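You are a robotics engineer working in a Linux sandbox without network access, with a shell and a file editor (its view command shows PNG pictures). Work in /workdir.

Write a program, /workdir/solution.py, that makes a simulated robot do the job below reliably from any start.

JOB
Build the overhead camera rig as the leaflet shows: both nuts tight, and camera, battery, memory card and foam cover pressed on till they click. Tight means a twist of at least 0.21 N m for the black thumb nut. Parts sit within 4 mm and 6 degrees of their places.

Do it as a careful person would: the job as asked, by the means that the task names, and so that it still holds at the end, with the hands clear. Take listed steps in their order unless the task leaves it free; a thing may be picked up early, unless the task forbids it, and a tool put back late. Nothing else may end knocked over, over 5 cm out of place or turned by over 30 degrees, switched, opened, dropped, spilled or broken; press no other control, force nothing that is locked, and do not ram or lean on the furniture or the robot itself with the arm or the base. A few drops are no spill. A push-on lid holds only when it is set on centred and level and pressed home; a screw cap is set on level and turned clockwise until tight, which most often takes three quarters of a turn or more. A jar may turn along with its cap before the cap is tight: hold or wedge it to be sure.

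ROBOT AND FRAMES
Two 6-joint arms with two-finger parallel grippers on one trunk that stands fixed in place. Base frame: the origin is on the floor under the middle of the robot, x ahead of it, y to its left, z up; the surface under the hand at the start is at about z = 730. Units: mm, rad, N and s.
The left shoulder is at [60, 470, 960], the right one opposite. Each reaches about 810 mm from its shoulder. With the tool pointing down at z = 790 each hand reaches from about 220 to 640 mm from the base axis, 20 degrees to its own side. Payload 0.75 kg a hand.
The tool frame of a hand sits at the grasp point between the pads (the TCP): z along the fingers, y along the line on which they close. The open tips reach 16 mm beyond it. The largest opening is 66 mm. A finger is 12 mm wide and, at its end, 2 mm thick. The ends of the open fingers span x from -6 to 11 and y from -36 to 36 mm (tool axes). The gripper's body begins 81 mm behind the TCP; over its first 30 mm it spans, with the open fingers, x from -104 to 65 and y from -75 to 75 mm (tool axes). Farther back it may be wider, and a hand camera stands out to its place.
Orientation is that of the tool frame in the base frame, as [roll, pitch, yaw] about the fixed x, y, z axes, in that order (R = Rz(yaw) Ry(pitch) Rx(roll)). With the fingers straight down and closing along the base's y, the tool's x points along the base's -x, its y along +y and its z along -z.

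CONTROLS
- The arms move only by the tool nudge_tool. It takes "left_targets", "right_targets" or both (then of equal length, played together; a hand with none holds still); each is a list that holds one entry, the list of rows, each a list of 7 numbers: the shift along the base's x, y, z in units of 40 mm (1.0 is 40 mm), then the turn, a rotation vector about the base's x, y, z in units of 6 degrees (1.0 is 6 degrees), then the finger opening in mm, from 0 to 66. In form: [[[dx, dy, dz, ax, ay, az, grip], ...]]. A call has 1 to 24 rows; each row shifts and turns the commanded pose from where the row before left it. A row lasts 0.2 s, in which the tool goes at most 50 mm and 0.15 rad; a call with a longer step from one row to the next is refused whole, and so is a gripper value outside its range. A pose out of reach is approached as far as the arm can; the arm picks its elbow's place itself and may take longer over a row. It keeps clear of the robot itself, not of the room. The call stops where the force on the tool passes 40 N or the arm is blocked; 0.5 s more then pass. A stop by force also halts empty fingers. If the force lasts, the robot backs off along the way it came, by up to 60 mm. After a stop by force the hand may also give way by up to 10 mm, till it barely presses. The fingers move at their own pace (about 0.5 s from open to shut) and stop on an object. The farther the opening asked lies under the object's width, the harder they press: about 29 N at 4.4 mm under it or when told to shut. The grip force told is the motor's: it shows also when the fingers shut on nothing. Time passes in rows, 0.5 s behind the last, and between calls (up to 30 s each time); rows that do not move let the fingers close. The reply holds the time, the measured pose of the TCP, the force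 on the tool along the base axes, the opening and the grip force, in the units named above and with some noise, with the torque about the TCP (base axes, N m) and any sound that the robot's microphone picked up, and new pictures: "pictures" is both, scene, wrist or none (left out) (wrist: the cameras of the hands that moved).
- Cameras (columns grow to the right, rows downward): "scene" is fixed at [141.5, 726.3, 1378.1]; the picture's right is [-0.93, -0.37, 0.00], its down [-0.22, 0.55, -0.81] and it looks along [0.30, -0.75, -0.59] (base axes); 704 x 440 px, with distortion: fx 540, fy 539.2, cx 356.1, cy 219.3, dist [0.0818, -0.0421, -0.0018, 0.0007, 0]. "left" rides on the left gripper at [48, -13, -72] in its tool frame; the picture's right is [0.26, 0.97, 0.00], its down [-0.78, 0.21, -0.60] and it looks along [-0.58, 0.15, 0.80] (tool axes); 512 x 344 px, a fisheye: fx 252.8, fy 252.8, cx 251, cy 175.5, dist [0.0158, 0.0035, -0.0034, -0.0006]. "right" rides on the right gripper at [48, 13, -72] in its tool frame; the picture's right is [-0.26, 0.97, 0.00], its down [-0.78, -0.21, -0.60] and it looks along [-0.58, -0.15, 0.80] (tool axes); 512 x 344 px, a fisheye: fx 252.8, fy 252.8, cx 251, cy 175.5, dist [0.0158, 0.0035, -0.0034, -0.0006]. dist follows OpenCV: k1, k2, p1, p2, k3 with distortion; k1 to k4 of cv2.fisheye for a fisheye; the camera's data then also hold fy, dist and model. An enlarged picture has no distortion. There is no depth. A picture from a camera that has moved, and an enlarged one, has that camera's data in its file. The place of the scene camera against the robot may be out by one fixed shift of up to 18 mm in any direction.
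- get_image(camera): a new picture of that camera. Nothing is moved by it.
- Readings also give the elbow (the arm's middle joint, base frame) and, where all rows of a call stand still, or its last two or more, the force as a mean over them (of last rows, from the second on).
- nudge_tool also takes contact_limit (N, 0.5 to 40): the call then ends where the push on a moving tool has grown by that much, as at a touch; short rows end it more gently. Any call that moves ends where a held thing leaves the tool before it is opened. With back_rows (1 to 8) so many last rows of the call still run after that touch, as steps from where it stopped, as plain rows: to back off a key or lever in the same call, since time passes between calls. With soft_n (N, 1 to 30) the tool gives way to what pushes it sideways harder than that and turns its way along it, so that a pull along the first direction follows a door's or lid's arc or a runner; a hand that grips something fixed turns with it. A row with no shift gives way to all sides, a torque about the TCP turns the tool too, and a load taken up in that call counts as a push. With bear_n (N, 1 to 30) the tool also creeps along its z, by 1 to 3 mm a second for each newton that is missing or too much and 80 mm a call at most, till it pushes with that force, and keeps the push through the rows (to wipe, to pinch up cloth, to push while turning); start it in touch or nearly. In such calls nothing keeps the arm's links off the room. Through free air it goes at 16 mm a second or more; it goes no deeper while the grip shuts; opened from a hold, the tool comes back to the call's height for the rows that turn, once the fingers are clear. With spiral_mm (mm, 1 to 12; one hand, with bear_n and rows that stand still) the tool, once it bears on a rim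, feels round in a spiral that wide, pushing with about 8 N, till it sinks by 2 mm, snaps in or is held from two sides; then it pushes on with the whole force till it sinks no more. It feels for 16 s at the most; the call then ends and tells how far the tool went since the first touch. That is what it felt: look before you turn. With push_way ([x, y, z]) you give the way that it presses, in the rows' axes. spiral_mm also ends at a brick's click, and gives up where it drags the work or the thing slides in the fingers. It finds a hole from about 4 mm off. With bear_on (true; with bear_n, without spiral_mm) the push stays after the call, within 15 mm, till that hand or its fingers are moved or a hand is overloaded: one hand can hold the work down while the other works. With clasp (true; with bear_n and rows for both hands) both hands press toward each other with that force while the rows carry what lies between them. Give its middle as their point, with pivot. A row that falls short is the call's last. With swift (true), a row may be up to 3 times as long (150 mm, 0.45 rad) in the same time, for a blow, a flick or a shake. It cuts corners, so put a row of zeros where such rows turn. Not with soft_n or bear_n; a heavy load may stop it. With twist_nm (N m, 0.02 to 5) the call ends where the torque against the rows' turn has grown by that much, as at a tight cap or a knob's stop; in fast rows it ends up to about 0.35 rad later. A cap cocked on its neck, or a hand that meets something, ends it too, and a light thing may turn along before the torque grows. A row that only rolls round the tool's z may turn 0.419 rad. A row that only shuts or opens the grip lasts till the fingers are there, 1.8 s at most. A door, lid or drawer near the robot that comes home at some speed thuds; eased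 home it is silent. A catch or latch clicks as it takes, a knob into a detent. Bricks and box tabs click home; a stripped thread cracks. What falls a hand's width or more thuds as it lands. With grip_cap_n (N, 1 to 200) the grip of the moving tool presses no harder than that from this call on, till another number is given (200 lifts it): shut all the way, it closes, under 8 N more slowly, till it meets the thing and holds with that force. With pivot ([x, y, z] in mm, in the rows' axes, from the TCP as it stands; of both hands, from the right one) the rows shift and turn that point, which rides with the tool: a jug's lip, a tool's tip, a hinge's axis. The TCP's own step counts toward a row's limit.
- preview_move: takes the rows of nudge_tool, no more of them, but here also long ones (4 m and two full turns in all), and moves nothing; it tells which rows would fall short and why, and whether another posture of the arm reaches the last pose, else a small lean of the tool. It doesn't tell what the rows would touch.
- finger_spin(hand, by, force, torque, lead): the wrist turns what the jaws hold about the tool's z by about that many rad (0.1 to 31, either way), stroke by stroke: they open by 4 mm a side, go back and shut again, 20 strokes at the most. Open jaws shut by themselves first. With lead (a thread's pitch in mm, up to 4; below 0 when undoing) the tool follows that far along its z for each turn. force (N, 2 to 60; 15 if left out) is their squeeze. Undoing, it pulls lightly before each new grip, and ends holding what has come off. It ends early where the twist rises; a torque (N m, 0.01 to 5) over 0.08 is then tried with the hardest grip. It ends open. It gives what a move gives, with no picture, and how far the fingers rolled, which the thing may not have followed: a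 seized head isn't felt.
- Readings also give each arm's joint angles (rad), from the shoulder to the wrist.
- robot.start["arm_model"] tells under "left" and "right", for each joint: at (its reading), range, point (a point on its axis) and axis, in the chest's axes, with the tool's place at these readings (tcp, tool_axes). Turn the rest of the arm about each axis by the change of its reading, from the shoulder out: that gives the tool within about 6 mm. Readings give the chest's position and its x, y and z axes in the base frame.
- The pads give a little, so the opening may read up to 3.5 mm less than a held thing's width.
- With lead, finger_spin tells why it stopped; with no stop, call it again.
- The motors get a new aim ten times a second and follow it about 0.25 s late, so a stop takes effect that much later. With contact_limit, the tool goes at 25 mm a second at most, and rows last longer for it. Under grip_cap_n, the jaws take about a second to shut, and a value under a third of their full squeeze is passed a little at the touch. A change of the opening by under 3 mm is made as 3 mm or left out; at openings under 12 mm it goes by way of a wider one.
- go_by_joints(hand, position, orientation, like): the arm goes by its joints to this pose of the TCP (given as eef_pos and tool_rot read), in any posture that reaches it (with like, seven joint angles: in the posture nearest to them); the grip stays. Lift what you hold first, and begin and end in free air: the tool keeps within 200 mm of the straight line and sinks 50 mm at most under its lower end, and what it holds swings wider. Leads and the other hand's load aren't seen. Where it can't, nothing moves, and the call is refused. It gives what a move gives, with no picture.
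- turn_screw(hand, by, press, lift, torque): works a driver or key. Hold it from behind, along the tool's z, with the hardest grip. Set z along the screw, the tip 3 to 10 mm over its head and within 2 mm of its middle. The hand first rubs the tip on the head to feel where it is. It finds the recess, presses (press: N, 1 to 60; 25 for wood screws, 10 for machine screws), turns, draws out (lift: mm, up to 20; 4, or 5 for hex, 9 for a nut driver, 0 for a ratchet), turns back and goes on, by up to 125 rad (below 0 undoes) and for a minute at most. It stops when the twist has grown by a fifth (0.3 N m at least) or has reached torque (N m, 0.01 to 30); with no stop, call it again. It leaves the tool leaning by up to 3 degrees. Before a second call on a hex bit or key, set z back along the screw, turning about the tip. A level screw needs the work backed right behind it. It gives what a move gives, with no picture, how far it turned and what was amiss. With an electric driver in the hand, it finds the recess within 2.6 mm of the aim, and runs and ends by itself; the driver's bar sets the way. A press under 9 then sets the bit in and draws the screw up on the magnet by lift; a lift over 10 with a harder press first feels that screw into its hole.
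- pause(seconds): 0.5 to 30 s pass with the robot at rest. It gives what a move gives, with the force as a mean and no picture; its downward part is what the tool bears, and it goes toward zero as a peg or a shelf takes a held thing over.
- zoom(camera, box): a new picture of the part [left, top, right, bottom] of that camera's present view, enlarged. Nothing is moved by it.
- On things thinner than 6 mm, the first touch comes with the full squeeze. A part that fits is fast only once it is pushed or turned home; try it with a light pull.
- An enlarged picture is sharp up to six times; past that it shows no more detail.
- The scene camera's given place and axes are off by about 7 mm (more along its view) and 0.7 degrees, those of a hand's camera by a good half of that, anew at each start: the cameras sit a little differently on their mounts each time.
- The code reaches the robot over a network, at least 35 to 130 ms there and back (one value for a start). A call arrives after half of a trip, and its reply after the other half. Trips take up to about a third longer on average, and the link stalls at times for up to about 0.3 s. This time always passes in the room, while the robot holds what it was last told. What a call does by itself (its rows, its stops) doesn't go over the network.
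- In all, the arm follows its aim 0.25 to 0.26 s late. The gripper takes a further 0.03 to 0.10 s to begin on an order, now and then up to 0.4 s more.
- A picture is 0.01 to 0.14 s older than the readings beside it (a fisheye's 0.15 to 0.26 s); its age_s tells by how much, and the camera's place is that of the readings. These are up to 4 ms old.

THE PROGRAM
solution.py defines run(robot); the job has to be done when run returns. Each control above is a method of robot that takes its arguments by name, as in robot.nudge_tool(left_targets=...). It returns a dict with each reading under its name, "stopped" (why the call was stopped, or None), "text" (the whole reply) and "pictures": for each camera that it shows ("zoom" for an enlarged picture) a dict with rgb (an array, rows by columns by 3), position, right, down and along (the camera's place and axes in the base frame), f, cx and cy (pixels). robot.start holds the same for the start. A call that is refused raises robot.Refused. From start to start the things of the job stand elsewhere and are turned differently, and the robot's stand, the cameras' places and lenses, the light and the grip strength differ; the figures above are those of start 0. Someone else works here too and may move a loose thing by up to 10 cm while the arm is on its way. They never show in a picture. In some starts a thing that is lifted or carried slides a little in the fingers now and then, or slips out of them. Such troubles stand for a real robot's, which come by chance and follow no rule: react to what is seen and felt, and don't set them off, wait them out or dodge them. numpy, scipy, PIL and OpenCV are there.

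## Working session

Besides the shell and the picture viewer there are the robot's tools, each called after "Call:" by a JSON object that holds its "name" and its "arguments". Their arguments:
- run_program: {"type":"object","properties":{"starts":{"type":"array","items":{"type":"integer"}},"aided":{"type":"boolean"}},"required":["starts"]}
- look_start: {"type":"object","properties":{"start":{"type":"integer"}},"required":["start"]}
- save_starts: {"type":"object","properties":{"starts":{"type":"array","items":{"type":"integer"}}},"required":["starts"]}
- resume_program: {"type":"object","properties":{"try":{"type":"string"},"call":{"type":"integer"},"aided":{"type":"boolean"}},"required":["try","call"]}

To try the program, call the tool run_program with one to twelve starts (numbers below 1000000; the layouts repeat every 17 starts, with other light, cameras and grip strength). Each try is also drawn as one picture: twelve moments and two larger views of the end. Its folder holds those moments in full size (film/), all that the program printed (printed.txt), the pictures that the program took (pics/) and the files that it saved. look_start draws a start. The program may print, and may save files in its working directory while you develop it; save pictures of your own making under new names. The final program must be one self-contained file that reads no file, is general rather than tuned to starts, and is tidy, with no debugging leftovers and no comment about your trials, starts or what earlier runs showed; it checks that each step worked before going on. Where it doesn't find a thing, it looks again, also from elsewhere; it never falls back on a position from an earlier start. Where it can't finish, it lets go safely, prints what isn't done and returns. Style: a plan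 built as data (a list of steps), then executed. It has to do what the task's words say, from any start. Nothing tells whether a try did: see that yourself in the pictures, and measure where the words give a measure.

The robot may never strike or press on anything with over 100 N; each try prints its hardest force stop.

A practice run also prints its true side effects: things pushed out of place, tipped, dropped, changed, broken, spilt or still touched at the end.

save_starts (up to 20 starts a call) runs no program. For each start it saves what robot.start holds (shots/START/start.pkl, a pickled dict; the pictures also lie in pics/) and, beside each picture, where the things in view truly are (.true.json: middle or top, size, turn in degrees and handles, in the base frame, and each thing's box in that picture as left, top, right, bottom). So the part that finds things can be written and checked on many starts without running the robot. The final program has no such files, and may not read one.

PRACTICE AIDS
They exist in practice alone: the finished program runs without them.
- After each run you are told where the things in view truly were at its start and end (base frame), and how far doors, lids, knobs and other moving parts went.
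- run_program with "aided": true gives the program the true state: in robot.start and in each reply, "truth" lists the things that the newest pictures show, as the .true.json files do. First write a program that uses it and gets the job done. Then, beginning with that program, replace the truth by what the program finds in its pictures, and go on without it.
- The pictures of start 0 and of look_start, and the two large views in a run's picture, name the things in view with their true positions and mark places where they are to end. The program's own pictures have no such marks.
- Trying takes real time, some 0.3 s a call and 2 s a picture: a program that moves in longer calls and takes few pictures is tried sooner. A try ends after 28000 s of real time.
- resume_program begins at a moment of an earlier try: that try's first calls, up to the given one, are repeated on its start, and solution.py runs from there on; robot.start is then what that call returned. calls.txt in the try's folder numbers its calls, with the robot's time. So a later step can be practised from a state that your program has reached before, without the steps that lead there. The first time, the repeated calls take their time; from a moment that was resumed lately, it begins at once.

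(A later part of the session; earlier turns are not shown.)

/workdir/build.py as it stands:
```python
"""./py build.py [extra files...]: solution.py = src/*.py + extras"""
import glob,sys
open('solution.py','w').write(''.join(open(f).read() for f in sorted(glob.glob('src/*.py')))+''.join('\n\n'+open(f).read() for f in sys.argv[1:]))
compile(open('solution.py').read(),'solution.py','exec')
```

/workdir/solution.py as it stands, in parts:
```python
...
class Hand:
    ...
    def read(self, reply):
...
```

```bash
cd /workdir; cat src/i_route.py src/g_cell.py
```

```text
# ---------------------------------------------------------------- getting about

ROOM = np.array([span(-500, 1500, -1200, 1200, 600, TABLE_Z)]
                + [block(150, 150, 700, 900, 60, s * 470) for s in SIDES] + [span(-300, 175, -390, 390, 700, 852)])
UNSEEN = np.array([span(230, 850, -620, 560, 700, 975)])
# In the board's frame: what stands round it (the leaflet, the cupboard and the cloth).
ROUND_BOARD = np.array([np.r_[rect(190, 440, -12, 345), rect(60, 440, 310, 410)], span(-260, 700, -900, -660, -12, 1200),
                        span(60, 300, 400, 640, -12, 45)])
TRAVEL_ROOM = (22.0, 11.0)


class Traveller(Watcher):
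    """Finds ways round the things, and places to look from."""

    def __init__(self, robot):
        super().__init__(robot)
        self.board = self.add('board', BOARD)
        self.board.put(None, shift(490, 0, BOARD_Z), (80, 80, 1.5), (0.15, 0.15, 3))
        self.surveyed = False
        self.chance = np.random.default_rng(1)

    def obstacles(self, without=(), arm=None):
        """The blocks of the room and of the things not held, and those of one arm with its load."""
        blocks = [ROOM, carry(self.board.T, ROUND_BOARD) if self.surveyed else UNSEEN]
        blocks += [t.blocks for t in self.things
                   if t.known and t not in without and not any(t is hand.holds for hand in self.hands)]
        if arm is not None:
            blocks.append(arm.blocks_at(arm.q, arm.opening, arm.load)[0])
        return np.concatenate(blocks)

    def waypoint(self, hand, ends, tree):
        """A random posture to head for: one high over the table, or one that backs off from a posture of the tree."""
        chance = self.chance
        if chance.random() < 0.4:
            q = ends[0] + chance.random() * (ends[1] - ends[0]) + chance.normal((0, -0.5, 0.15, 0, 0, 0), 0.3)
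        else:
            q = tree[chance.integers(len(tree))]
            T = hand.frames(q)[-1] @ shift(z=-chance.uniform(0, 80))
            inward = chance.uniform(-0.05, 0.25) * (hand.shoulder - T[:3, 3])
            q = nearest(hand.angles(moved(T, chance.normal(np.r_[inward + (0, 0, 40), 0, 0, 0], [40] * 3 + [0.2] * 3))), q)
        return np.clip(q, LOWEST, HIGHEST)

    def connect(self, hand, ends, advance):
        """Grow a tree of postures from each end till they meet; gives the chain from one end to the other."""
        trees, parents = [[q] for q in ends], [[None], [None]]

        def grow(side, target):
            k = int(np.argmin(apart(np.array(trees[side]), target)))
            q = advance(trees[side][k], target)
            if q is target or apart(q, trees[side][k]) > 5:
                trees[side].append(q)
                parents[side].append(k)
                return q

        def branch(side):
            k = len(trees[side]) - 1
            while k is not None:
                yield trees[side][k]
                k = parents[side][k]

        for side in (0, 1) * 350:
            q = grow(side, self.waypoint(hand, ends, trees[side]))
            if q is not None and grow(1 - side, q) is q:
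                return list(branch(0))[::-1] + list(branch(1))[1:]
        return None

    def shorten(self, chain, advance):
        """Cut the corners of a chain of postures where there is room."""
        for _ in range(25 if len(chain) > 2 else 0):
            i, j = sorted(self.chance.choice(len(chain) - 1, 2, replace=False))
            a, b = (chain[k] + self.chance.random() * (chain[k + 1] - chain[k]) for k in (i, j))
            if advance(a, b) is b:
                chain = chain[:i + 1] + [a, b] + chain[j + 1:]
        kept = [0]
        while kept[-1] < len(chain) - 1:
            k = kept[-1]
            kept.append(next((j for j in range(len(chain) - 1, k + 1, -1) if advance(chain[k], chain[j]) is chain[j]), k + 1))
        return [chain[k] for k in kept]

    def route(self, hand, goal):
        """Joint readings, one a row, of a free way to the goal, the slower the tighter it is; None if none is found.
        A load stays over the table."""
        fixed, ends = self.obstacles(arm=self.other(hand)), np.array([hand.q, goal])
        opening = hand.opening if hand.holds else max(hand.opening, hand.grip)
        table_edge = self.board.T[0, 3] - BOARD.size[0] / 2

        def room(qs):
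            inward = hand.frames(qs)[-1][:, 0, 3] - table_edge
            return np.minimum(clearance(hand.blocks_at(qs, opening, hand.load), fixed), inward if hand.holds else FAR)

        def advance(a, b):
            """How far the arm gets on the straight way from a to b."""
            qs = np.linspace(a, b, int(apart(a, b) / 15) + 2)
            for k in range(1, len(qs), 16):
                wanted = (at_ends + margin / 200 * apart(qs[k:k + 16, None], ends)).min(1)
                free = room(qs[k:k + 16]) >= np.minimum(wanted, margin)
                if not free.all():
                    return qs[k - 1 + np.argmin(free)]
            return b

        at_ends = np.minimum(0.7 * room(ends), room(ends) - 1)
        for margin in TRAVEL_ROOM:
            chain = [hand.q, goal] if advance(hand.q, goal) is goal else self.connect(hand, ends, advance)
            if chain is not None:
                chain, pace = self.shorten(chain, advance), margin * (1.5 if hand.holds else 2)
                qs = [q for a, b in zip(chain, chain[1:]) for q in hand.sweep(a, b, pace)]
                return qs[:-1] + [0.3 * ([hand.q] + qs)[-2] + 0.7 * goal, goal]
        return None

    def travel(self, hand, goal, later=()):
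        """Go to a posture, after the other arm has made way for it, and for the later ones, if it has to."""
        other = self.other(hand)
        crowded = clearance(hand.blocks_at([goal, *later], WIDEST, hand.load), other.blocks).min() < 22
        if crowded and not other.holds:
            self.park(other)
        path = self.route(hand, goal)
        if path is None and not other.holds:
            self.park(other)
            path = self.route(hand, goal)
        if path is None:
            raise Trouble('no free way for the %s arm' % hand.side)
        self.drive(hand, path)

    def park(self, hand):
        goal = hand.angles(shift(270, 400 * hand.sign, 1090) @ DOWN)[0]
        if apart(hand.q, goal) > 60:
            path = self.route(hand, goal)
            if path is None:
                raise Trouble('no free way to park the %s arm' % hand.side)
            self.drive(hand, path)

    def viewpoint(self, hand, target, distance, wish, ignore=(), avoid=NO_BLOCKS):
        """A posture from which the hand's camera has a clear view of the target from about that distance.
        wish gives a cost for camera poses; the ignored things may be in the view's way."""
        around, down, roll, far = (a.ravel() for a in np.meshgrid(
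            np.arange(-180, 180, 20), (8, 20, 35, 50, 65, 80), np.arange(-180, 180, 30), (0.85, 1, 1.25, 1.6, 2.1)))
        cameras = (pose(target) @ turn('z', around) @ turn('y', 90 + down) @ shift(z=-distance * far)
                   @ turn('z', roll) @ turn('x', -10))
        qs = hand.angles(cameras @ inv(hand.camera.local))
        cost = strain(qs) + hand.unease(qs) + apart(qs, hand.q) / 500 + (wish(cameras) + 3 * np.abs(np.log(far)))[:, None]
        order = np.argsort(cost, None)[:min(np.isfinite(cost).sum(), 900)]
        fixed = np.concatenate([self.obstacles(arm=self.other(hand) if self.other(hand).holds else None), avoid])
        screens = [t.blocks for t in self.things if t.known and t not in ignore and t.kind is not BOARD]
        screens = np.concatenate(screens + [self.other(hand).blocks if self.other(hand).holds else NO_BLOCKS])
        probes = target + np.array([(0, 0, 0), (9, 0, 5), (-9, 0, 5), (0, 9, 5), (0, -9, 5)])
        for first in range(0, len(order), 30):
            chunk = order[first:first + 30]
            room = clearance(hand.blocks_at(qs.reshape(-1, 6)[chunk], WIDEST, hand.load), fixed)
            for k in chunk[room > 25]:
                seen_from = inv(cameras[k // 2])
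                if not hidden(carry(seen_from, probes), carry(seen_from, screens)[:, BLOCK_FACES].reshape(-1, 3, 3)).any():
                    return qs.reshape(-1, 6)[k]
        return None


def facing(direction):
    """A wish for cameras that look in this direction."""
    return lambda cameras: 3 * norm(cameras[:, :3, 2] - unit(direction), 1)


# ---------------------------------------------------------------- moving

class Trouble(Exception):
    """Something did not go as planned; the step is to be tried again from a fresh look."""


class Stopped(Trouble):
    """The robot cut a move short."""


class Lost(Exception):
    """The job cannot go on."""


class Robot:
    """The two arms and the things on the table, and the calls that move the arms."""

    def __init__(self, robot):
        self.robot, self.belief = robot, Belief()
        self.hands = [Hand(self.belief, side, robot.start) for side in ('left', 'right')]
        self.left, self.right = self.hands
        self.things, self.clicked, self.setbacks = [], False, 0

    def other(self, hand):
        return self.right if hand is self.left else self.left

    def take(self, reply):
        for hand in self.hands:
            hand.read(reply)
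        self.clicked |= 'snap' in reply['text'] or 'click' in reply['text']
        return reply

    def play(self, aims, hold=0, **limits):
        """Command the poses of each hand, one a row, and then keep still for some rows."""
        count = max(map(len, aims.values()))
        tracks = {hand: [hand.aim, *poses] for hand, poses in aims.items()}
        tracks = {hand: track + track[-1:] * (count + 1 - len(track)) for hand, track in tracks.items()}
        rows = []
        for k in range(count):
            steps = np.array([gap(track[k], track[k + 1]) for track in tracks.values()])
            pieces = int(max(norm(steps[:, :3], 1).max() / 49, norm(steps[:, 3:], 1).max() / 0.148)) + 1
            rows += [steps / pieces] * pieces
        rows = np.array(rows + [np.zeros((len(aims), 6))] * hold)
        rows = np.round(rows / np.r_[[40] * 3, [np.radians(6)] * 3], 7)
        for first in range(0, len(rows), 24):
            reply = self.take(self.robot.nudge_tool(**limits, **{
                hand.side + '_targets': [[[*map(float, row), float(hand.grip)] for row in rows[first:first + 24, i]]]
                for i, hand in enumerate(aims)}))
            if reply['stopped']:
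                for hand in aims:
                    hand.adrift = True
                    self.go(hand, hand.q)
                raise Stopped(reply['stopped'])
        for hand, track in tracks.items():
            hand.aim = track[-1]

    def drive(self, hand, qs):
        """A long move through free air along joint readings: by rows, but by the joints where a posture is singular."""
        awkward = [singular(a) or singular(b) for a, b in zip([hand.q, *qs], qs)]
        for by_joints, indices in itertools.groupby(range(len(qs)), awkward.__getitem__):
            stretch = [qs[k] for k in indices]
            for part in np.array_split(stretch, (len(stretch) + 4) // 5 if by_joints else 1):
                if not (by_joints and self.go(hand, part[-1])):
                    if hand.adrift:
                        self.go(hand, hand.q)
                    self.play({hand: hand.commands(part, hand.q)}, 1)
                if norm(gap(hand.T, hand.frames(part[-1])[-1])[:3]) > 35 or np.abs(hand.q - part[-1]).max() > 0.3:
                    hand.adrift = True
                    raise Trouble('the %s arm did not get where it was sent' % hand.side)
        hand.learn(qs[max(len(qs) - 4, 0)])

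    def go(self, hand, q):
        """Give the arm an absolute command to go by its joints to q, so that its commanded pose is known; False if refused."""
        hand.way = np.zeros(6)
        aim, like = hand.command(q), np.insert(q * hand.senses, 2, 0)
        try:
            self.take(self.robot.go_by_joints(hand=hand.side, position=aim[:3, 3].tolist(), like=like.tolist(),
                                              orientation=Rotation.from_matrix(aim[:3, :3]).as_euler('xyz').tolist()))
        except self.robot.Refused:
            hand.aim = hand.command(hand.q) if hand.adrift else hand.aim
            return False
        hand.aim, hand.adrift = aim, False
        return True

    def glide(self, goals, pace=15.0, free=True):
        """Short straight moves to true tool poses."""
        before = {hand: hand.q for hand in goals}
        self.play({hand: hand.commands(hand.line(goal, pace), hand.q) for hand, goal in goals.items()})
        for hand in goals if free else ():
            hand.learn(before[hand])

    def lead(self, hand, start, goals, pace=8.0, push=None, **limits):
        """Command straight moves on from the posture start, whatever holds the hand back; gives the posture aimed at."""
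        qs = []
        for goal in goals:
            qs += hand.line(goal, pace, qs[-1] if qs else start)
        self.play({hand: hand.commands(qs, start, push)}, **limits)
        return qs[-1]

    def set_grip(self, hand, opening, rows=2):
        hand.grip = float(np.clip(opening, 0, WIDEST))
        self.play({hand: []}, rows)
```

```bash
cd /workdir; grep -n '.\{129,\}' src/*.py; ./py x/unused.py; cat x/t_sv.py; sed -n 1,40p x/ideal.py; for d in runs/053_start*; do echo $d $(ls -l --time-style=+%H:%M $d | awk '{print $6}' | sort | sed -n '2p;$p' | tr '\n' ' ') $(wc -l < $d/calls.txt); done
```

```text
once: ['run']
attr never read: set()
"""replay the survey of runs with the present code, and compare with what the run believed"""
exec(open('x/cal.py').read())
for a in sys.argv[1:]:
    d='runs/'+a; ref=state(d,1); last=pickle.Unpickler
    end=int(next(l for l in open(d+'/log.txt') if 'STEP 1 ' in l).split()[1][1:])
    L=open(d+'/log.txt').read().splitlines()
    scans=[int(l.split()[1][1:]) for l in L if ' scan ' in l]
    r=Replay(d,Fitter); w=r.w
    for h in w.hands: h.bearings=0
    for n,h in r.wides(end):
        w.overview=lambda hand,*a,w=w: w.snap(hand)
        if all(x.bearings>=2 for x in w.hands) : w.scan(h)
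        else: w.take_bearings(h)
    out=[]
    for t,u in zip(w.things,ref.things):
        e=norm(t.centre-u.centre); tl=np.degrees(np.arccos(np.clip(t.T[:3,2]@u.T[:3,2],-1,1)))
        if not t.known or e>3 or tl>6 or t.kind is FOAM or (t.kind in (CAMERA,LENS) and t.T[:3,0]@u.T[:3,0]<0.9): out.append('%s known %s %s lean %.0f (was %s lean %.0f)'%(t.name,t.known,t.centre.round(),lean_of(t.T),u.centre.round(),lean_of(u.T)))
    print(a,out,flush=True)
"""ideal.py S ... : the whole plan on a perfect robot (planning and routing only)"""
exec(open('x/t7.py').read().split("if __name__")[0])
class Ideal(Fitter):
    def play(s,*a,**k): pass
    def drive(s,h,qs):
        n=sum(map(singular,qs))
        if n: s.note('S%d'%n)
        h.q=qs[-1]; h.opening=h.opening if h.holds else h.grip; s.rows+=len(qs)
    def glide(s,goals,pace=15,free=True):
        for h,g in goals.items(): h.q=h.line(g,pace)[-1]
    def lead(s,h,start,goals,pace=8,**k):
        for g in goals: h.q=h.line(g,pace)[-1]
        return h.q
    def set_grip(s,h,o,rows=2): h.grip=h.opening=o
    def shut(s,h,t): h.grip=h.hold.width-8; h.opening=h.hold.width
    def inspect(s,*a,**k): pass
    def look(s,h,things,*a,**k): return [True]*len(things)
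    def check_hold(s,h,e=None): return True
    def check_seat(s,st,t,p,l=(),c=0): t.name=st.name; t.built=True; s.built[st.name]=t; t.put(t.parent,t.T,.5,.5)
    def press_home(s,seat): return True
    def twist(s,seat,hold,height,a,b,testing):
        s.stroke(seat,hold,height,[a,b],8,3); s.turned=getattr(s,'turned',0)+a-b
        return b,(0.4 if s.turned>2000 else 0.1)
    def turning_hold(s,t,*a):
        s.turned=0; h=super().turning_hold(t,*a)
        if h is not NO_HOLD: s.note('%s%d swing%d/%d'%(h.hand.side[0],tilt(h.grasp),*s.swing(h,t)))
        return h
    def slide_in(s,seat): s.lead(seat.hand,0,[seat.tool(seat.step.short)]); return True
    def route(s,h,g):
        t=time.process_time(); r=super().route(h,g); t=time.process_time()-t
        if r is None or t>2: s.note('ROUTE%s(%.0fs)'%('-FAIL' if r is None else '',t)); s.bad.append((h.side,h.q,g))
        return r
    def note(s,x): s.notes.append(x)
    def pick(s,t,h): s.note('%s%d'%(h.hand.side[0],tilt(h.grasp))); super().pick(t,h)
    def set_down(s,t,h): s.note('_'); super().set_down(t,h)
    def hand_over(s,t,g,h): s.note('~%s%d'%(h.hand.side[0],tilt(h.grasp))); super().hand_over(t,g,h)
    def insert(s,st,t,h): s.note('c%.1f'%h.cost); super().insert(st,t,h)
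    def post_watch(s,*a):
        e=super().post_watch(*a)
        if e is None: s.note('NOEYE')
runs/053_start153 00:00 18:27 886
runs/053_start154 00:00 18:24 866
runs/053_start155 00:00 18:29 917
runs/053_start156 00:00 18:35 1026
runs/053_start157 00:00 18:36 1009
runs/053_start158 00:00 18:48 1619
runs/053_start159 00:00 18:45 1013
runs/053_start160 00:00 18:31 927
runs/053_start161 00:00 18:41 1154
runs/053_start162 00:00 18:31 947
runs/053_start163 00:00 18:32 984
runs/053_start164 00:00 18:35 1005
```

```bash
cd /workdir; (timeout 170 ./py x/t_sv.py 053_start153 > /tmp/sv1.txt 2>&1 &) ; timeout 170 ./py x/ideal.py 3 2>&1 | tail -30; cat /tmp/sv1.txt | tail -30
```

```text
3 cpu 19s rows 1390 foot [518. -70.]->[518. -70.] | lp:l75 S2 c0.2 | rp:l-68 S3 ~r90 S6 c0.1 | ls:l-8 _ l53 c0.7 | rs:r-23 S2 _ r53 S2 c0.6 S3 S5 | llp:l38 S5 c0.3 | rlp:l23 _ r38 c0.2 S3 S2 | ld:l53 c0.7 S5 | rd:l30 ~r75 c0.3 S3 | b:r-15 S3 c0.6 | ln:l-37 c0.2 | totln:l30 swing90/-18 | rn:r-8 c0.1 | totrn:r8 swing90/-90 | l:r-52 c0.4 | c:r-37 c0.2 | mc:r60 S3 c0.3 S6 | b:r68 S1 c0.3 S2 | m:r23 c0.1 S2 | fc:r-45 c0.1
053_start153 ['foam cover known True [ 294. -347.  760.] lean 0 (was [ 294. -347.  760.] lean 0)']
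```

```bash
cd /workdir; ./py build.py; wc solution.py; sed -n 1,30p solution.py; grep -n -i "open(\|pickle\|imwrite\|truth\|debug\|start [0-9]\|trial" solution.py; grep -n "print(" solution.py; cp solution.py sol_054.py; cp -r src src_054; python3 -c "import ast;ast.parse(open('solution.py').read())"
```

```text
  2570  17321 135276 solution.py
"""Builds the overhead camera rig with two arms.

The hands' cameras find the parts by fitting their outlines, and one Kalman filter keeps the parts' poses together with
the errors of the arms and of the cameras. For each step of PLAN a planner chooses the grasps; the part is lined up by
sight, slid home by feel and checked by sight, by its click or by its twist. After a trouble the step begins afresh.
"""

import contextlib
import itertools
from collections import namedtuple

import cv2
import numpy as np
from scipy.spatial import KDTree
from scipy.spatial.transform import Rotation

cv2.setNumThreads(1)


# ---------------------------------------------------------------- poses (4 x 4 matrices, mm)

def pose(p=(0, 0, 0), R=None):
    p = np.asarray(p, float)
    T = np.tile(np.eye(4), p.shape[:-1] + (1, 1))
    T[..., :3, 3] = p
    if R is not None:
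        T[..., :3, :3] = R
    return T


424:        """Improve T by random trials and then by least squares; spread is the covariance of the prior pose."""
439:                trials = mean + NOISE @ np.linalg.cholesky(cover).T
440:                trials[0] = mean
441:                index = np.clip(np.rint(2 * (trials @ J.T) - 2 * fine[0]), 0, len(fine) - 1).astype(np.intp)
442:                off = trials + start
444:                best = trials[np.argsort(-score)[:40]]
1770:        for trial in np.argsort(cost, 1).T[:20]:
1771:            pending = np.flatnonzero(cost[np.arange(len(holds)), trial] < best - 0.1)
1774:                blocks = hand.blocks_at(qs[k, trial[k]], opening_for(width))
1778:                total = np.where(room > 1 - graze, cost[k, trial[k]] + tightness, np.inf)
1779:                choice[k] = np.where(total < best[k], trial[k], choice[k])
2555:            print('trouble:', trouble)
2566:        print('The rig is built.')
2568:        print('Stopped: %s. Not done: %s.' % (reason, ', '.join(step.name for step in PLAN if step.name not in rig.built)))
```

```bash
cd /workdir/runs; for n in $(ls | cut -c1-3 | sort -u | tail -32); do ds=$(ls -d ${n}_* ); c=$(echo $ds | wc -w); calls=$(cat ${n}_*/calls.txt 2>/dev/null | wc -l); t=$(stat -c %Y ${n}_*/calls.txt 2>/dev/null | sort -n | sed -n '1p;$p' | xargs -I{} date -d @{} +%d-%H:%M | tr '\n' ' '); b=$(stat -c %W $ds | sort -n | head -1); echo $n n=$c calls=$calls born $(date -d @$b +%d-%H:%M) ends $t; done
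```

```text
022 n=1 calls=135 born 24-02:11 ends 01-00:00 01-00:00
023 n=1 calls=205 born 24-02:12 ends 01-00:00 01-00:00
024 n=1 calls=134 born 24-02:18 ends 01-00:00 01-00:00
025 n=1 calls=159 born 24-02:26 ends 01-00:00 01-00:00
026 n=1 calls=15 born 24-02:33 ends 01-00:00 01-00:00
027 n=1 calls=120 born 24-02:35 ends 01-00:00 01-00:00
028 n=1 calls=71 born 24-02:41 ends 01-00:00 01-00:00
029 n=1 calls=461 born 24-02:49 ends 01-00:00 01-00:00
030 n=1 calls=433 born 24-03:20 ends 01-00:00 01-00:00
031 n=1 calls=468 born 24-03:34 ends 01-00:00 01-00:00
032 n=1 calls=542 born 24-03:38 ends 01-00:00 01-00:00
033 n=1 calls=500 born 24-03:50 ends 01-00:00 01-00:00
034 n=1 calls=508 born 24-03:52 ends 01-00:00 01-00:00
035 n=1 calls=688 born 24-03:55 ends 01-00:00 01-00:00
036 n=1 calls=1049 born 24-04:14 ends 01-00:00 01-00:00
037 n=1 calls=1141 born 24-04:59 ends 01-00:00 01-00:00
038 n=1 calls=1123 born 24-05:32 ends 01-00:00 01-00:00
039 n=1 calls=1202 born 24-05:40 ends 01-00:00 01-00:00
040 n=1 calls=1144 born 24-05:55 ends 01-00:00 01-00:00
041 n=1 calls=1281 born 24-06:03 ends 01-00:00 01-00:00
042 n=1 calls=1098 born 24-06:18 ends 01-00:00 01-00:00
043 n=1 calls=1105 born 24-06:22 ends 01-00:00 01-00:00
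044 n=12 calls=7769 born 24-06:42 ends 01-00:00 01-00:00
045 n=1 calls=772 born 24-08:40 ends 01-00:00 01-00:00
046 n=12 calls=11031 born 24-09:28 ends 01-00:00 01-00:00
047 n=6 calls=1269 born 24-11:13 ends 01-00:00 01-00:00
048 n=12 calls=11232 born 24-11:41 ends 01-00:00 01-00:00
049 n=12 calls=12501 born 24-14:45 ends 01-00:00 01-00:00
050 n=1 calls=114 born 24-16:56 ends 01-00:00 01-00:00
051 n=1 calls=139 born 24-17:02 ends 01-00:00 01-00:00
052 n=1 calls=222 born 24-17:06 ends 01-00:00 01-00:00
053 n=12 calls=12353 born 24-17:15 ends 01-00:00 01-00:00
```

Call:
{"name": "run_program", "arguments": {"starts": [165,166,167,168,169,170,171,172,173,174]}}

```text
start 165: the program ran to its end; ended at 1310 s after 935 calls; force stops 0; side effects: none; picture: runs/054_start165/film.png
truly, at the start (base frame, mm): rig foot middle [568.0, -20.0, 769.0], turned -90.0 degrees; rig post middle [638.0, 310.0, 854.0], turned -90.0 degrees; spacer sleeve middle [334.0, 63.0, 760.0], turned -18.0 degrees; light panel middle [542.0, 225.0, 767.0], turned 180.0 degrees; diffuser middle [413.0, 331.0, 778.0], turned -90.0 degrees; rig post middle [638.0, 230.0, 854.0], turned -90.0 degrees; spacer sleeve middle [338.0, 280.0, 760.0], turned -110.0 degrees; light panel middle [542.0, 315.0, 767.0], turned 180.0 degrees; diffuser middle [413.0, 281.0, 778.0], turned -90.0 degrees; camera bridge middle [418.0, -20.0, 769.0], turned -90.0 degrees; camera lens middle [379.0, -339.0, 773.0], turned 171.0 degrees; microphone middle [638.0, -260.0, 784.0], turned -90.0 degrees; black thumb nut middle [372.0, -428.0, 738.0], turned 139.0 degrees; black thumb nut middle [504.0, -265.0, 750.0], turned -135.0 degrees; film camera middle [523.0, -355.0, 763.0], turned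 0.0 degrees; camera battery middle [638.0, -360.0, 771.0], turned -90.0 degrees
truly, at the end (base frame, mm): rig foot middle [534.0, -26.0, 769.0], turned -91.0 degrees; rig post middle [537.0, 124.0, 859.0], turned -92.0 degrees; spacer sleeve middle [532.0, -176.0, 815.0], turned -1.0 degrees; light panel middle [532.0, -160.0, 858.0], turned 88.0 degrees; diffuser middle [536.0, 83.0, 869.0], turned -92.0 degrees; rig post middle [532.0, -176.0, 859.0], turned 88.0 degrees; spacer sleeve middle [537.0, 124.0, 815.0], turned 89.0 degrees; light panel middle [536.0, 108.0, 858.0], turned -92.0 degrees; diffuser middle [534.0, -134.0, 869.0], turned 88.0 degrees; camera bridge middle [535.0, -27.0, 955.0], turned -91.0 degrees; camera lens middle [528.0, -28.0, 935.0], turned -91.0 degrees; microphone middle [533.0, -122.0, 988.0], turned -106.0 degrees; black thumb nut middle [532.0, -176.0, 958.0], turned 103.0 degrees; black thumb nut middle [537.0, 124.0, 958.0], turned -156.0 degrees; film camera middle [534.0, -28.0, 981.0], turned -91.0 degrees; camera battery middle [533.0, -56.0, 1001.0], turned -92.0 degrees
trouble: stopped in row 5 (right hand): the held thing left the tool; the commanded pose is now the measured one
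The rig is built.

start 166: the program ran to its end; ended at 1777 s after 1341 calls; force stops 0; side effects: none; picture: runs/054_start166/film.png
truly, at the start (base frame, mm): rig foot middle [564.0, -63.0, 769.0], turned -97.0 degrees; rig post middle [577.0, 261.0, 854.0], turned -89.0 degrees; spacer sleeve middle [285.0, 305.0, 760.0], turned 99.0 degrees; light panel middle [482.0, 174.0, 767.0], turned -179.0 degrees; diffuser middle [351.0, 278.0, 778.0], turned -89.0 degrees; rig post middle [578.0, 181.0, 854.0], turned -89.0 degrees; spacer sleeve middle [328.0, 155.0, 760.0], turned -89.0 degrees; light panel middle [481.0, 264.0, 767.0], turned -179.0 degrees; diffuser middle [352.0, 228.0, 778.0], turned -89.0 degrees; camera bridge middle [361.0, -72.0, 769.0], turned -89.0 degrees; camera lens middle [509.0, -326.0, 773.0], turned 9.0 degrees; microphone middle [584.0, -309.0, 784.0], turned -89.0 degrees; black thumb nut middle [413.0, -292.0, 750.0], turned -175.0 degrees; black thumb nut middle [325.0, -343.0, 750.0], turned -26.0 degrees; film camera middle [496.0, -479.0, 760.0], turned -61.0 degrees; camera battery middle [585.0, -409.0, 771.0], turned -89.0 degrees
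truly, at the end (base frame, mm): rig foot middle [527.0, -63.0, 769.0], turned -97.0 degrees; rig post middle [545.0, 86.0, 859.0], turned -97.0 degrees; spacer sleeve middle [545.0, 86.0, 815.0], turned 172.0 degrees; light panel middle [511.0, -196.0, 858.0], turned 82.0 degrees; diffuser middle [540.0, 45.0, 869.0], turned -97.0 degrees; rig post middle [509.0, -212.0, 859.0], turned 172.0 degrees; spacer sleeve middle [509.0, -212.0, 815.0], turned 83.0 degrees; light panel middle [543.0, 70.0, 858.0], turned -97.0 degrees; diffuser middle [514.0, -171.0, 869.0], turned 82.0 degrees; camera bridge middle [527.0, -64.0, 955.0], turned -97.0 degrees; camera lens middle [520.0, -64.0, 935.0], turned -97.0 degrees; microphone middle [516.0, -158.0, 988.0], turned -142.0 degrees; black thumb nut middle [545.0, 86.0, 958.0], turned -143.0 degrees; black thumb nut middle [509.0, -212.0, 958.0], turned 101.0 degrees; film camera middle [526.0, -65.0, 981.0], turned -97.0 degrees; camera battery middle [523.0, -92.0, 1001.0], turned -97.0 degrees
trouble: stopped in row 8 (right hand): the held thing left the tool; the commanded pose is now the measured one
trouble: the camera does not go in
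trouble: the camera does not go in
trouble: the camera does not go in
The rig is built.

start 167: the program ran to its end; ended at 1216 s after 870 calls; force stops 0; side effects: none; picture: runs/054_start167/film.png
truly, at the start (base frame, mm): rig foot middle [568.0, -20.0, 769.0], turned -90.0 degrees; rig post middle [638.0, 310.0, 854.0], turned -90.0 degrees; spacer sleeve middle [336.0, 31.0, 760.0], turned -25.0 degrees; light panel middle [510.0, 220.0, 767.0], turned -119.0 degrees; diffuser middle [413.0, 331.0, 778.0], turned -90.0 degrees; rig post middle [638.0, 230.0, 854.0], turned -90.0 degrees; spacer sleeve middle [403.0, 222.0, 760.0], turned -40.0 degrees; light panel middle [500.0, 397.0, 762.0], turned -111.0 degrees; diffuser middle [413.0, 281.0, 778.0], turned -90.0 degrees; camera bridge middle [418.0, -20.0, 769.0], turned -90.0 degrees; camera lens middle [523.0, -284.0, 773.0], turned 91.0 degrees; microphone middle [638.0, -260.0, 784.0], turned -90.0 degrees; black thumb nut middle [355.0, -389.0, 750.0], turned 101.0 degrees; black thumb nut middle [342.0, -175.0, 750.0], turned 158.0 degrees; film camera middle [505.0, -404.0, 763.0], turned -119.0 degrees; camera battery middle [638.0, -360.0, 771.0], turned -90.0 degrees
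truly, at the end (base frame, mm): rig foot middle [534.0, -28.0, 769.0], turned -91.0 degrees; rig post middle [535.0, 122.0, 859.0], turned -92.0 degrees; spacer sleeve middle [532.0, -178.0, 815.0], turned -91.0 degrees; light panel middle [532.0, -162.0, 858.0], turned 88.0 degrees; diffuser middle [535.0, 81.0, 869.0], turned -92.0 degrees; rig post middle [532.0, -178.0, 859.0], turned 178.0 degrees; spacer sleeve middle [536.0, 122.0, 815.0], turned 179.0 degrees; light panel middle [535.0, 107.0, 858.0], turned -92.0 degrees; diffuser middle [533.0, -137.0, 869.0], turned 88.0 degrees; camera bridge middle [532.0, -28.0, 955.0], turned -91.0 degrees; camera lens middle [526.0, -29.0, 935.0], turned -91.0 degrees; microphone middle [530.0, -123.0, 988.0], turned -107.0 degrees; black thumb nut middle [531.0, -178.0, 958.0], turned -127.0 degrees; black thumb nut middle [535.0, 122.0, 958.0], turned 120.0 degrees; film camera middle [531.0, -29.0, 981.0], turned -90.0 degrees; camera battery middle [531.0, -57.0, 1001.0], turned -90.0 degrees
The rig is built.

start 168: the program ran to its end; ended at 1344 s after 990 calls; force stops 0; side effects: none; picture: runs/054_start168/film.png
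truly, at the start (base frame, mm): rig foot middle [576.0, -67.0, 769.0], turned -95.0 degrees; rig post middle [590.0, 275.0, 854.0], turned -90.0 degrees; spacer sleeve middle [297.0, -28.0, 760.0], turned -108.0 degrees; light panel middle [473.0, 208.0, 767.0], turned 102.0 degrees; diffuser middle [365.0, 297.0, 778.0], turned -90.0 degrees; rig post middle [589.0, 195.0, 854.0], turned -90.0 degrees; spacer sleeve middle [290.0, 86.0, 760.0], turned 15.0 degrees; light panel middle [455.0, 326.0, 767.0], turned 180.0 degrees; diffuser middle [365.0, 247.0, 778.0], turned -90.0 degrees; camera bridge middle [368.0, -54.0, 769.0], turned -90.0 degrees; camera lens middle [402.0, -321.0, 773.0], turned 180.0 degrees; microphone middle [587.0, -295.0, 784.0], turned -90.0 degrees; black thumb nut middle [295.0, -262.0, 750.0], turned 117.0 degrees; black thumb nut middle [297.0, -324.0, 750.0], turned -12.0 degrees; film camera middle [484.0, -427.0, 763.0], turned -54.0 degrees; camera battery middle [586.0, -395.0, 771.0], turned -90.0 degrees
truly, at the end (base frame, mm): rig foot middle [539.0, -65.0, 769.0], turned -95.0 degrees; rig post middle [552.0, 84.0, 859.0], turned -96.0 degrees; spacer sleeve middle [525.0, -215.0, 815.0], turned 174.0 degrees; light panel middle [527.0, -199.0, 858.0], turned 83.0 degrees; diffuser middle [547.0, 42.0, 869.0], turned -96.0 degrees; rig post middle [525.0, -215.0, 859.0], turned 83.0 degrees; spacer sleeve middle [553.0, 84.0, 815.0], turned -96.0 degrees; light panel middle [551.0, 68.0, 858.0], turned -96.0 degrees; diffuser middle [529.0, -173.0, 869.0], turned 83.0 degrees; camera bridge middle [538.0, -66.0, 955.0], turned -95.0 degrees; camera lens middle [531.0, -66.0, 935.0], turned -95.0 degrees; microphone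 middle [529.0, -161.0, 988.0], turned -127.0 degrees; black thumb nut middle [552.0, 84.0, 958.0], turned -134.0 degrees; black thumb nut middle [524.0, -215.0, 958.0], turned 175.0 degrees; film camera middle [537.0, -67.0, 981.0], turned -96.0 degrees; camera battery middle [534.0, -95.0, 1001.0], turned -96.0 degrees
trouble: the post has moved in the fingers
trouble: the bridge has moved in the fingers
trouble: the lens is not as it was
The rig is built.

start 169: the program ran to its end; ended at 78 s after 88 calls; force stops 15, the hardest at 64 N; side effects: none; picture: runs/054_start169/film.png
truly, at the start (base frame, mm): rig foot middle [564.0, -24.0, 769.0], turned -89.0 degrees; rig post middle [628.0, 307.0, 854.0], turned -89.0 degrees; spacer sleeve middle [326.0, 320.0, 760.0], turned -164.0 degrees; light panel middle [534.0, 220.0, 767.0], turned -179.0 degrees; diffuser middle [403.0, 324.0, 778.0], turned -89.0 degrees; rig post middle [630.0, 227.0, 854.0], turned -89.0 degrees; spacer sleeve middle [336.0, 137.0, 760.0], turned 157.0 degrees; light panel middle [500.0, 377.0, 765.0], turned 143.0 degrees; diffuser middle [404.0, 274.0, 778.0], turned -89.0 degrees; camera bridge middle [414.0, -27.0, 769.0], turned -89.0 degrees; camera lens middle [533.0, -260.0, 773.0], turned -89.0 degrees; microphone middle [639.0, -263.0, 784.0], turned -89.0 degrees; black thumb nut middle [367.0, -456.0, 738.0], turned 13.0 degrees; black thumb nut middle [341.0, -191.0, 750.0], turned -115.0 degrees; film camera middle [526.0, -360.0, 763.0], turned 1.0 degrees; camera battery middle [641.0, -363.0, 771.0], turned -89.0 degrees
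truly, at the end (base frame, mm): rig foot middle [564.0, -24.0, 769.0], turned -89.0 degrees; rig post middle [628.0, 307.0, 854.0], turned -89.0 degrees; spacer sleeve middle [326.0, 320.0, 760.0], turned -164.0 degrees; light panel middle [534.0, 220.0, 767.0], turned -179.0 degrees; diffuser middle [403.0, 324.0, 778.0], turned -89.0 degrees; rig post middle [630.0, 227.0, 854.0], turned -89.0 degrees; spacer sleeve middle [336.0, 137.0, 760.0], turned 157.0 degrees; light panel middle [500.0, 377.0, 765.0], turned 143.0 degrees; diffuser middle [404.0, 274.0, 778.0], turned -89.0 degrees; camera bridge middle [414.0, -27.0, 769.0], turned -89.0 degrees; camera lens middle [533.0, -260.0, 773.0], turned -89.0 degrees; microphone middle [639.0, -263.0, 784.0], turned -89.0 degrees; black thumb nut middle [367.0, -456.0, 738.0], turned 13.0 degrees; black thumb nut middle [341.0, -191.0, 750.0], turned -115.0 degrees; film camera middle [526.0, -360.0, 763.0], turned 1.0 degrees; camera battery middle [641.0, -363.0, 771.0], turned -89.0 degrees
 row 4 (right hand): the force on the tool passed its limit at 47 N (the readings are from after the stop); the commanded pose is now the measured one
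trouble: stopped in row 3 (right hand): the force on the tool passed its limit at 49 N (the readings are from after the stop); the commanded pose is now the measured one
trouble: stopped in row 3 (right hand): the force on the tool passed its limit at 48 N (the readings are from after the stop); the commanded pose is now the measured one
trouble: stopped in row 3 (right hand): the force on the tool passed its limit at 50 N (the readings are from after the stop); the commanded pose is now the measured one
trouble: stopped in row 4 (right hand): the force on the tool passed its limit at 50 N (the readings are from after the stop); the commanded pose is now the measured one
trouble: stopped in row 5 (right hand): the force on the tool passed its limit at 40 N (the readings are from after the stop); the commanded pose is now the measured one
trouble: stopped in row 3 (right hand): the force on the tool passed its limit at 50 N (the readings are from after the stop); the commanded pose is now the measured one
trouble: stopped in row 3 (right hand): the force on the tool passed its limit at 48 N (the readings are from after the stop); the commanded pose is now the measured one
trouble: stopped in row 3 (right hand): the force on the tool passed its limit at 48 N (the readings are from after the stop); the commanded pose is now the measured one
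trouble: stopped in row 3 (right hand): the force on the tool passed its limit at 55 N (the readings are from after the stop); the commanded pose is now the measured one
Stopped: the trouble does not end. Not done: left post, right post, left sleeve, right sleeve, left light panel, right light panel, left diffuser, right diffuser, bridge, left nut, tightening of the left nut, right nut, tightening of the right nut, lens, camera, memory card, battery, microphone, foam cover.
trouble: stopped in row 4 (right hand): the force on the tool passed its limit at 40 N (the readings are from after the stop); the commanded pose is now the measured one
trouble: stopped in row 4 (right hand): the force on the tool passed its limit at 40 N (the readings are from after the stop); the commanded pose is now the measured one
trouble: stopped in row 3 (right hand): the force on the tool passed its limit at 40 N (the readings are from after the stop); the commanded pose is now the measured one

start 170: the program ran to its end; ended at 1330 s after 936 calls; force stops 0; side effects: none; picture: runs/054_start170/film.png
truly, at the start (base frame, mm): rig foot middle [506.0, -33.0, 769.0], turned 89.0 degrees; rig post middle [574.0, 312.0, 854.0], turned -89.0 degrees; spacer sleeve middle [391.0, 206.0, 760.0], turned -89.0 degrees; light panel middle [458.0, 220.0, 767.0], turned -21.0 degrees; diffuser middle [348.0, 328.0, 778.0], turned -89.0 degrees; rig post middle [575.0, 232.0, 854.0], turned -89.0 degrees; spacer sleeve middle [275.0, 187.0, 760.0], turned 23.0 degrees; light panel middle [457.0, 325.0, 767.0], turned -101.0 degrees; diffuser middle [349.0, 278.0, 778.0], turned -89.0 degrees; camera bridge middle [361.0, -22.0, 769.0], turned -89.0 degrees;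 camera lens middle [480.0, -255.0, 773.0], turned -89.0 degrees; microphone middle [586.0, -258.0, 784.0], turned -89.0 degrees; black thumb nut middle [309.0, -400.0, 750.0], turned -77.0 degrees; black thumb nut middle [533.0, -407.0, 750.0], turned 0.0 degrees; film camera middle [436.0, -369.0, 763.0], turned -119.0 degrees; camera battery middle [588.0, -358.0, 771.0], turned -89.0 degrees
truly, at the end (base frame, mm): rig foot middle [506.0, -33.0, 769.0], turned 89.0 degrees; rig post middle [508.0, 116.0, 859.0], turned -1.0 degrees; spacer sleeve middle [508.0, 116.0, 815.0], turned 89.0 degrees; light panel middle [504.0, -167.0, 858.0], turned 89.0 degrees; diffuser middle [508.0, 75.0, 869.0], turned -91.0 degrees; rig post middle [504.0, -183.0, 859.0], turned 179.0 degrees; spacer sleeve middle [503.0, -183.0, 815.0], turned -91.0 degrees; light panel middle [508.0, 100.0, 858.0], turned -91.0 degrees; diffuser middle [504.0, -142.0, 869.0], turned -91.0 degrees; camera bridge middle [506.0, -33.0, 955.0], turned -91.0 degrees; camera lens middle [499.0, -34.0, 935.0], turned -91.0 degrees; microphone middle [505.0, -128.0, 988.0], turned -137.0 degrees; black thumb nut middle [508.0, 116.0, 958.0], turned -143.0 degrees; black thumb nut middle [503.0, -183.0, 958.0], turned -67.0 degrees; film camera middle [505.0, -34.0, 981.0], turned -90.0 degrees; camera battery middle [506.0, -62.0, 1002.0], turned -90.0 degrees
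trouble: the lens has moved in the fingers
trouble: the camera is not as it was
The rig is built.

start 171: the program ran to its end; ended at 1277 s after 914 calls; force stops 0; side effects: none; picture: runs/054_start171/film.png
truly, at the start (base frame, mm): rig foot middle [513.0, -7.0, 769.0], turned -90.0 degrees; rig post middle [581.0, 324.0, 854.0], turned -90.0 degrees; spacer sleeve middle [275.0, 248.0, 760.0], turned -64.0 degrees; light panel middle [482.0, 221.0, 767.0], turned 120.0 degrees; diffuser middle [356.0, 343.0, 778.0], turned -90.0 degrees; rig post middle [582.0, 244.0, 854.0], turned -90.0 degrees; spacer sleeve middle [285.0, 128.0, 760.0], turned -30.0 degrees; light panel middle [485.0, 328.0, 767.0], turned -180.0 degrees; diffuser middle [356.0, 293.0, 778.0], turned -90.0 degrees; camera bridge middle [363.0, -7.0, 769.0], turned -90.0 degrees; camera lens middle [479.0, -242.0, 773.0], turned -90.0 degrees; microphone middle [585.0, -246.0, 784.0], turned -90.0 degrees; black thumb nut middle [369.0, -415.0, 738.0], turned 131.0 degrees; black thumb nut middle [342.0, -266.0, 750.0], turned 8.0 degrees; film camera middle [470.0, -342.0, 763.0], turned 0.0 degrees; camera battery middle [585.0, -346.0, 771.0], turned -90.0 degrees
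truly, at the end (base frame, mm): rig foot middle [488.0, -24.0, 769.0], turned -92.0 degrees; rig post middle [492.0, 126.0, 859.0], turned -2.0 degrees; spacer sleeve middle [492.0, 126.0, 815.0], turned 177.0 degrees; light panel middle [484.0, -158.0, 858.0], turned 87.0 degrees; diffuser middle [490.0, 85.0, 869.0], turned -92.0 degrees; rig post middle [483.0, -173.0, 859.0], turned 87.0 degrees; spacer sleeve middle [483.0, -173.0, 815.0], turned 178.0 degrees; light panel middle [492.0, 110.0, 858.0], turned -92.0 degrees; diffuser middle [485.0, -132.0, 869.0], turned 87.0 degrees; camera bridge middle [487.0, -24.0, 955.0], turned -92.0 degrees; camera lens middle [480.0, -24.0, 935.0], turned -93.0 degrees; microphone middle [484.0, -119.0, 988.0], turned -122.0 degrees; black thumb nut middle [483.0, -173.0, 958.0], turned 174.0 degrees; black thumb nut middle [492.0, 126.0, 958.0], turned -118.0 degrees; film camera middle [486.0, -24.0, 981.0], turned -93.0 degrees; camera battery middle [485.0, -52.0, 1001.0], turned -93.0 degrees
trouble: the nut is not as it was
The rig is built.

start 172: the program ran to its end; ended at 1378 s after 957 calls; force stops 0; side effects: none; picture: runs/054_start172/film.png
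truly, at the start (base frame, mm): rig foot middle [610.0, -53.0, 769.0], turned -89.0 degrees; rig post middle [674.0, 278.0, 854.0], turned -89.0 degrees; spacer sleeve middle [384.0, 225.0, 760.0], turned -48.0 degrees; light panel middle [580.0, 191.0, 767.0], turned -179.0 degrees; diffuser middle [449.0, 295.0, 778.0], turned -89.0 degrees; rig post middle [675.0, 198.0, 854.0], turned -89.0 degrees; spacer sleeve middle [391.0, 26.0, 760.0], turned 0.0 degrees; light panel middle [549.0, 295.0, 767.0], turned -159.0 degrees; diffuser middle [449.0, 245.0, 778.0], turned -89.0 degrees; camera bridge middle [460.0, -56.0, 769.0], turned -89.0 degrees; camera lens middle [584.0, -276.0, 773.0], turned 84.0 degrees; microphone middle [684.0, -292.0, 784.0], turned -89.0 degrees; black thumb nut middle [493.0, -280.0, 750.0], turned -89.0 degrees; black thumb nut middle [418.0, -297.0, 750.0], turned 170.0 degrees; film camera middle [540.0, -425.0, 763.0], turned -108.0 degrees; camera battery middle [685.0, -392.0, 771.0], turned -89.0 degrees
truly, at the end (base frame, mm): rig foot middle [572.0, -51.0, 769.0], turned -89.0 degrees; rig post middle [570.0, 99.0, 859.0], turned -90.0 degrees; spacer sleeve middle [570.0, 99.0, 815.0], turned 0.0 degrees; light panel middle [574.0, -186.0, 858.0], turned 90.0 degrees; diffuser middle [569.0, 58.0, 869.0], turned -90.0 degrees; rig post middle [574.0, -201.0, 859.0], turned 90.0 degrees; spacer sleeve middle [574.0, -202.0, 815.0], turned 1.0 degrees; light panel middle [570.0, 83.0, 858.0], turned -90.0 degrees; diffuser middle [574.0, -160.0, 869.0], turned 90.0 degrees; camera bridge middle [572.0, -51.0, 955.0], turned -89.0 degrees; camera lens middle [565.0, -52.0, 935.0], turned -89.0 degrees; microphone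 middle [573.0, -146.0, 988.0], turned -105.0 degrees; black thumb nut middle [570.0, 99.0, 958.0], turned -129.0 degrees; black thumb nut middle [574.0, -202.0, 958.0], turned -106.0 degrees; film camera middle [571.0, -52.0, 981.0], turned -89.0 degrees; camera battery middle [571.0, -80.0, 1001.0], turned -89.0 degrees
trouble: stopped in row 6 (left hand): the held thing left the tool; the commanded pose is now the measured one
The rig is built.

start 173: the program ran to its end; ended at 1352 s after 941 calls; force stops 0; side effects: none; picture: runs/054_start173/film.png
truly, at the start (base frame, mm): rig foot middle [518.0, -70.0, 769.0], turned -90.0 degrees; rig post middle [588.0, 260.0, 854.0], turned -90.0 degrees; spacer sleeve middle [284.0, -42.0, 760.0], turned 157.0 degrees; light panel middle [483.0, 164.0, 767.0], turned 142.0 degrees; diffuser middle [363.0, 281.0, 778.0], turned -90.0 degrees; rig post middle [588.0, 180.0, 854.0], turned -90.0 degrees; spacer sleeve middle [290.0, -98.0, 760.0], turned 158.0 degrees; light panel middle [487.0, 282.0, 767.0], turned -76.0 degrees; diffuser middle [363.0, 231.0, 778.0], turned -90.0 degrees; camera bridge middle [368.0, -70.0, 769.0], turned -90.0 degrees; camera lens middle [482.0, -305.0, 773.0], turned -90.0 degrees; microphone middle [588.0, -310.0, 784.0], turned -90.0 degrees; black thumb nut middle [297.0, -174.0, 750.0], turned 136.0 degrees; black thumb nut middle [296.0, -320.0, 750.0], turned 163.0 degrees; film camera middle [480.0, -451.0, 763.0], turned 111.0 degrees; camera battery middle [588.0, -410.0, 771.0], turned -90.0 degrees
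truly, at the end (base frame, mm): rig foot middle [518.0, -70.0, 769.0], turned -90.0 degrees; rig post middle [518.0, 80.0, 859.0], turned -91.0 degrees; spacer sleeve middle [518.0, 80.0, 815.0], turned 179.0 degrees; light panel middle [518.0, -204.0, 858.0], turned 89.0 degrees; diffuser middle [516.0, 38.0, 869.0], turned -91.0 degrees; rig post middle [517.0, -220.0, 859.0], turned 179.0 degrees; spacer sleeve middle [518.0, -220.0, 815.0], turned -91.0 degrees; light panel middle [517.0, 64.0, 858.0], turned -91.0 degrees; diffuser middle [518.0, -178.0, 869.0], turned -91.0 degrees; camera bridge middle [517.0, -70.0, 955.0], turned -90.0 degrees; camera lens middle [510.0, -71.0, 935.0], turned -90.0 degrees; microphone middle [517.0, -166.0, 988.0], turned -135.0 degrees; black thumb nut middle [517.0, 79.0, 958.0], turned -166.0 degrees; black thumb nut middle [517.0, -220.0, 958.0], turned -120.0 degrees; film camera middle [516.0, -71.0, 981.0], turned -90.0 degrees; camera battery middle [516.0, -99.0, 1001.0], turned -90.0 degrees
trouble: the sleeve slid in the fingers
The rig is built.

start 174: the program ran to its end; ended at 1419 s after 960 calls; force stops 0; side effects: none; picture: runs/054_start174/film.png
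truly, at the start (base frame, mm): rig foot middle [568.0, -20.0, 769.0], turned -90.0 degrees; rig post middle [638.0, 310.0, 854.0], turned -90.0 degrees; spacer sleeve middle [330.0, 258.0, 760.0], turned -61.0 degrees; light panel middle [517.0, 223.0, 767.0], turned 64.0 degrees; diffuser middle [413.0, 331.0, 778.0], turned -90.0 degrees; rig post middle [638.0, 230.0, 854.0], turned -90.0 degrees; spacer sleeve middle [347.0, 192.0, 760.0], turned -135.0 degrees; light panel middle [542.0, 315.0, 767.0], turned -180.0 degrees; diffuser middle [413.0, 281.0, 778.0], turned -90.0 degrees; camera bridge middle [418.0, -20.0, 769.0], turned -90.0 degrees; camera lens middle [519.0, -246.0, 773.0], turned 2.0 degrees; microphone middle [638.0, -260.0, 784.0], turned -90.0 degrees; black thumb nut middle [367.0, -291.0, 750.0], turned 165.0 degrees; black thumb nut middle [441.0, -396.0, 750.0], turned 151.0 degrees; film camera middle [542.0, -430.0, 760.0], turned 113.0 degrees; camera battery middle [638.0, -360.0, 771.0], turned -90.0 degrees
truly, at the end (base frame, mm): rig foot middle [532.0, -28.0, 769.0], turned -91.0 degrees; rig post middle [534.0, 122.0, 859.0], turned -91.0 degrees; spacer sleeve middle [534.0, 122.0, 815.0], turned -1.0 degrees; light panel middle [530.0, -163.0, 858.0], turned 88.0 degrees; diffuser middle [533.0, 80.0, 869.0], turned -91.0 degrees; rig post middle [530.0, -178.0, 859.0], turned 178.0 degrees; spacer sleeve middle [529.0, -178.0, 815.0], turned -92.0 degrees; light panel middle [533.0, 106.0, 858.0], turned -91.0 degrees; diffuser middle [530.0, -137.0, 869.0], turned 88.0 degrees; camera bridge middle [532.0, -29.0, 955.0], turned -91.0 degrees; camera lens middle [525.0, -30.0, 935.0], turned -91.0 degrees; microphone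 middle [530.0, -124.0, 988.0], turned -93.0 degrees; black thumb nut middle [534.0, 122.0, 958.0], turned 66.0 degrees; black thumb nut middle [530.0, -178.0, 958.0], turned -4.0 degrees; film camera middle [531.0, -30.0, 981.0], turned -91.0 degrees; camera battery middle [530.0, -58.0, 1001.0], turned -90.0 degrees
trouble: the camera is not as it was
The rig is built.
```

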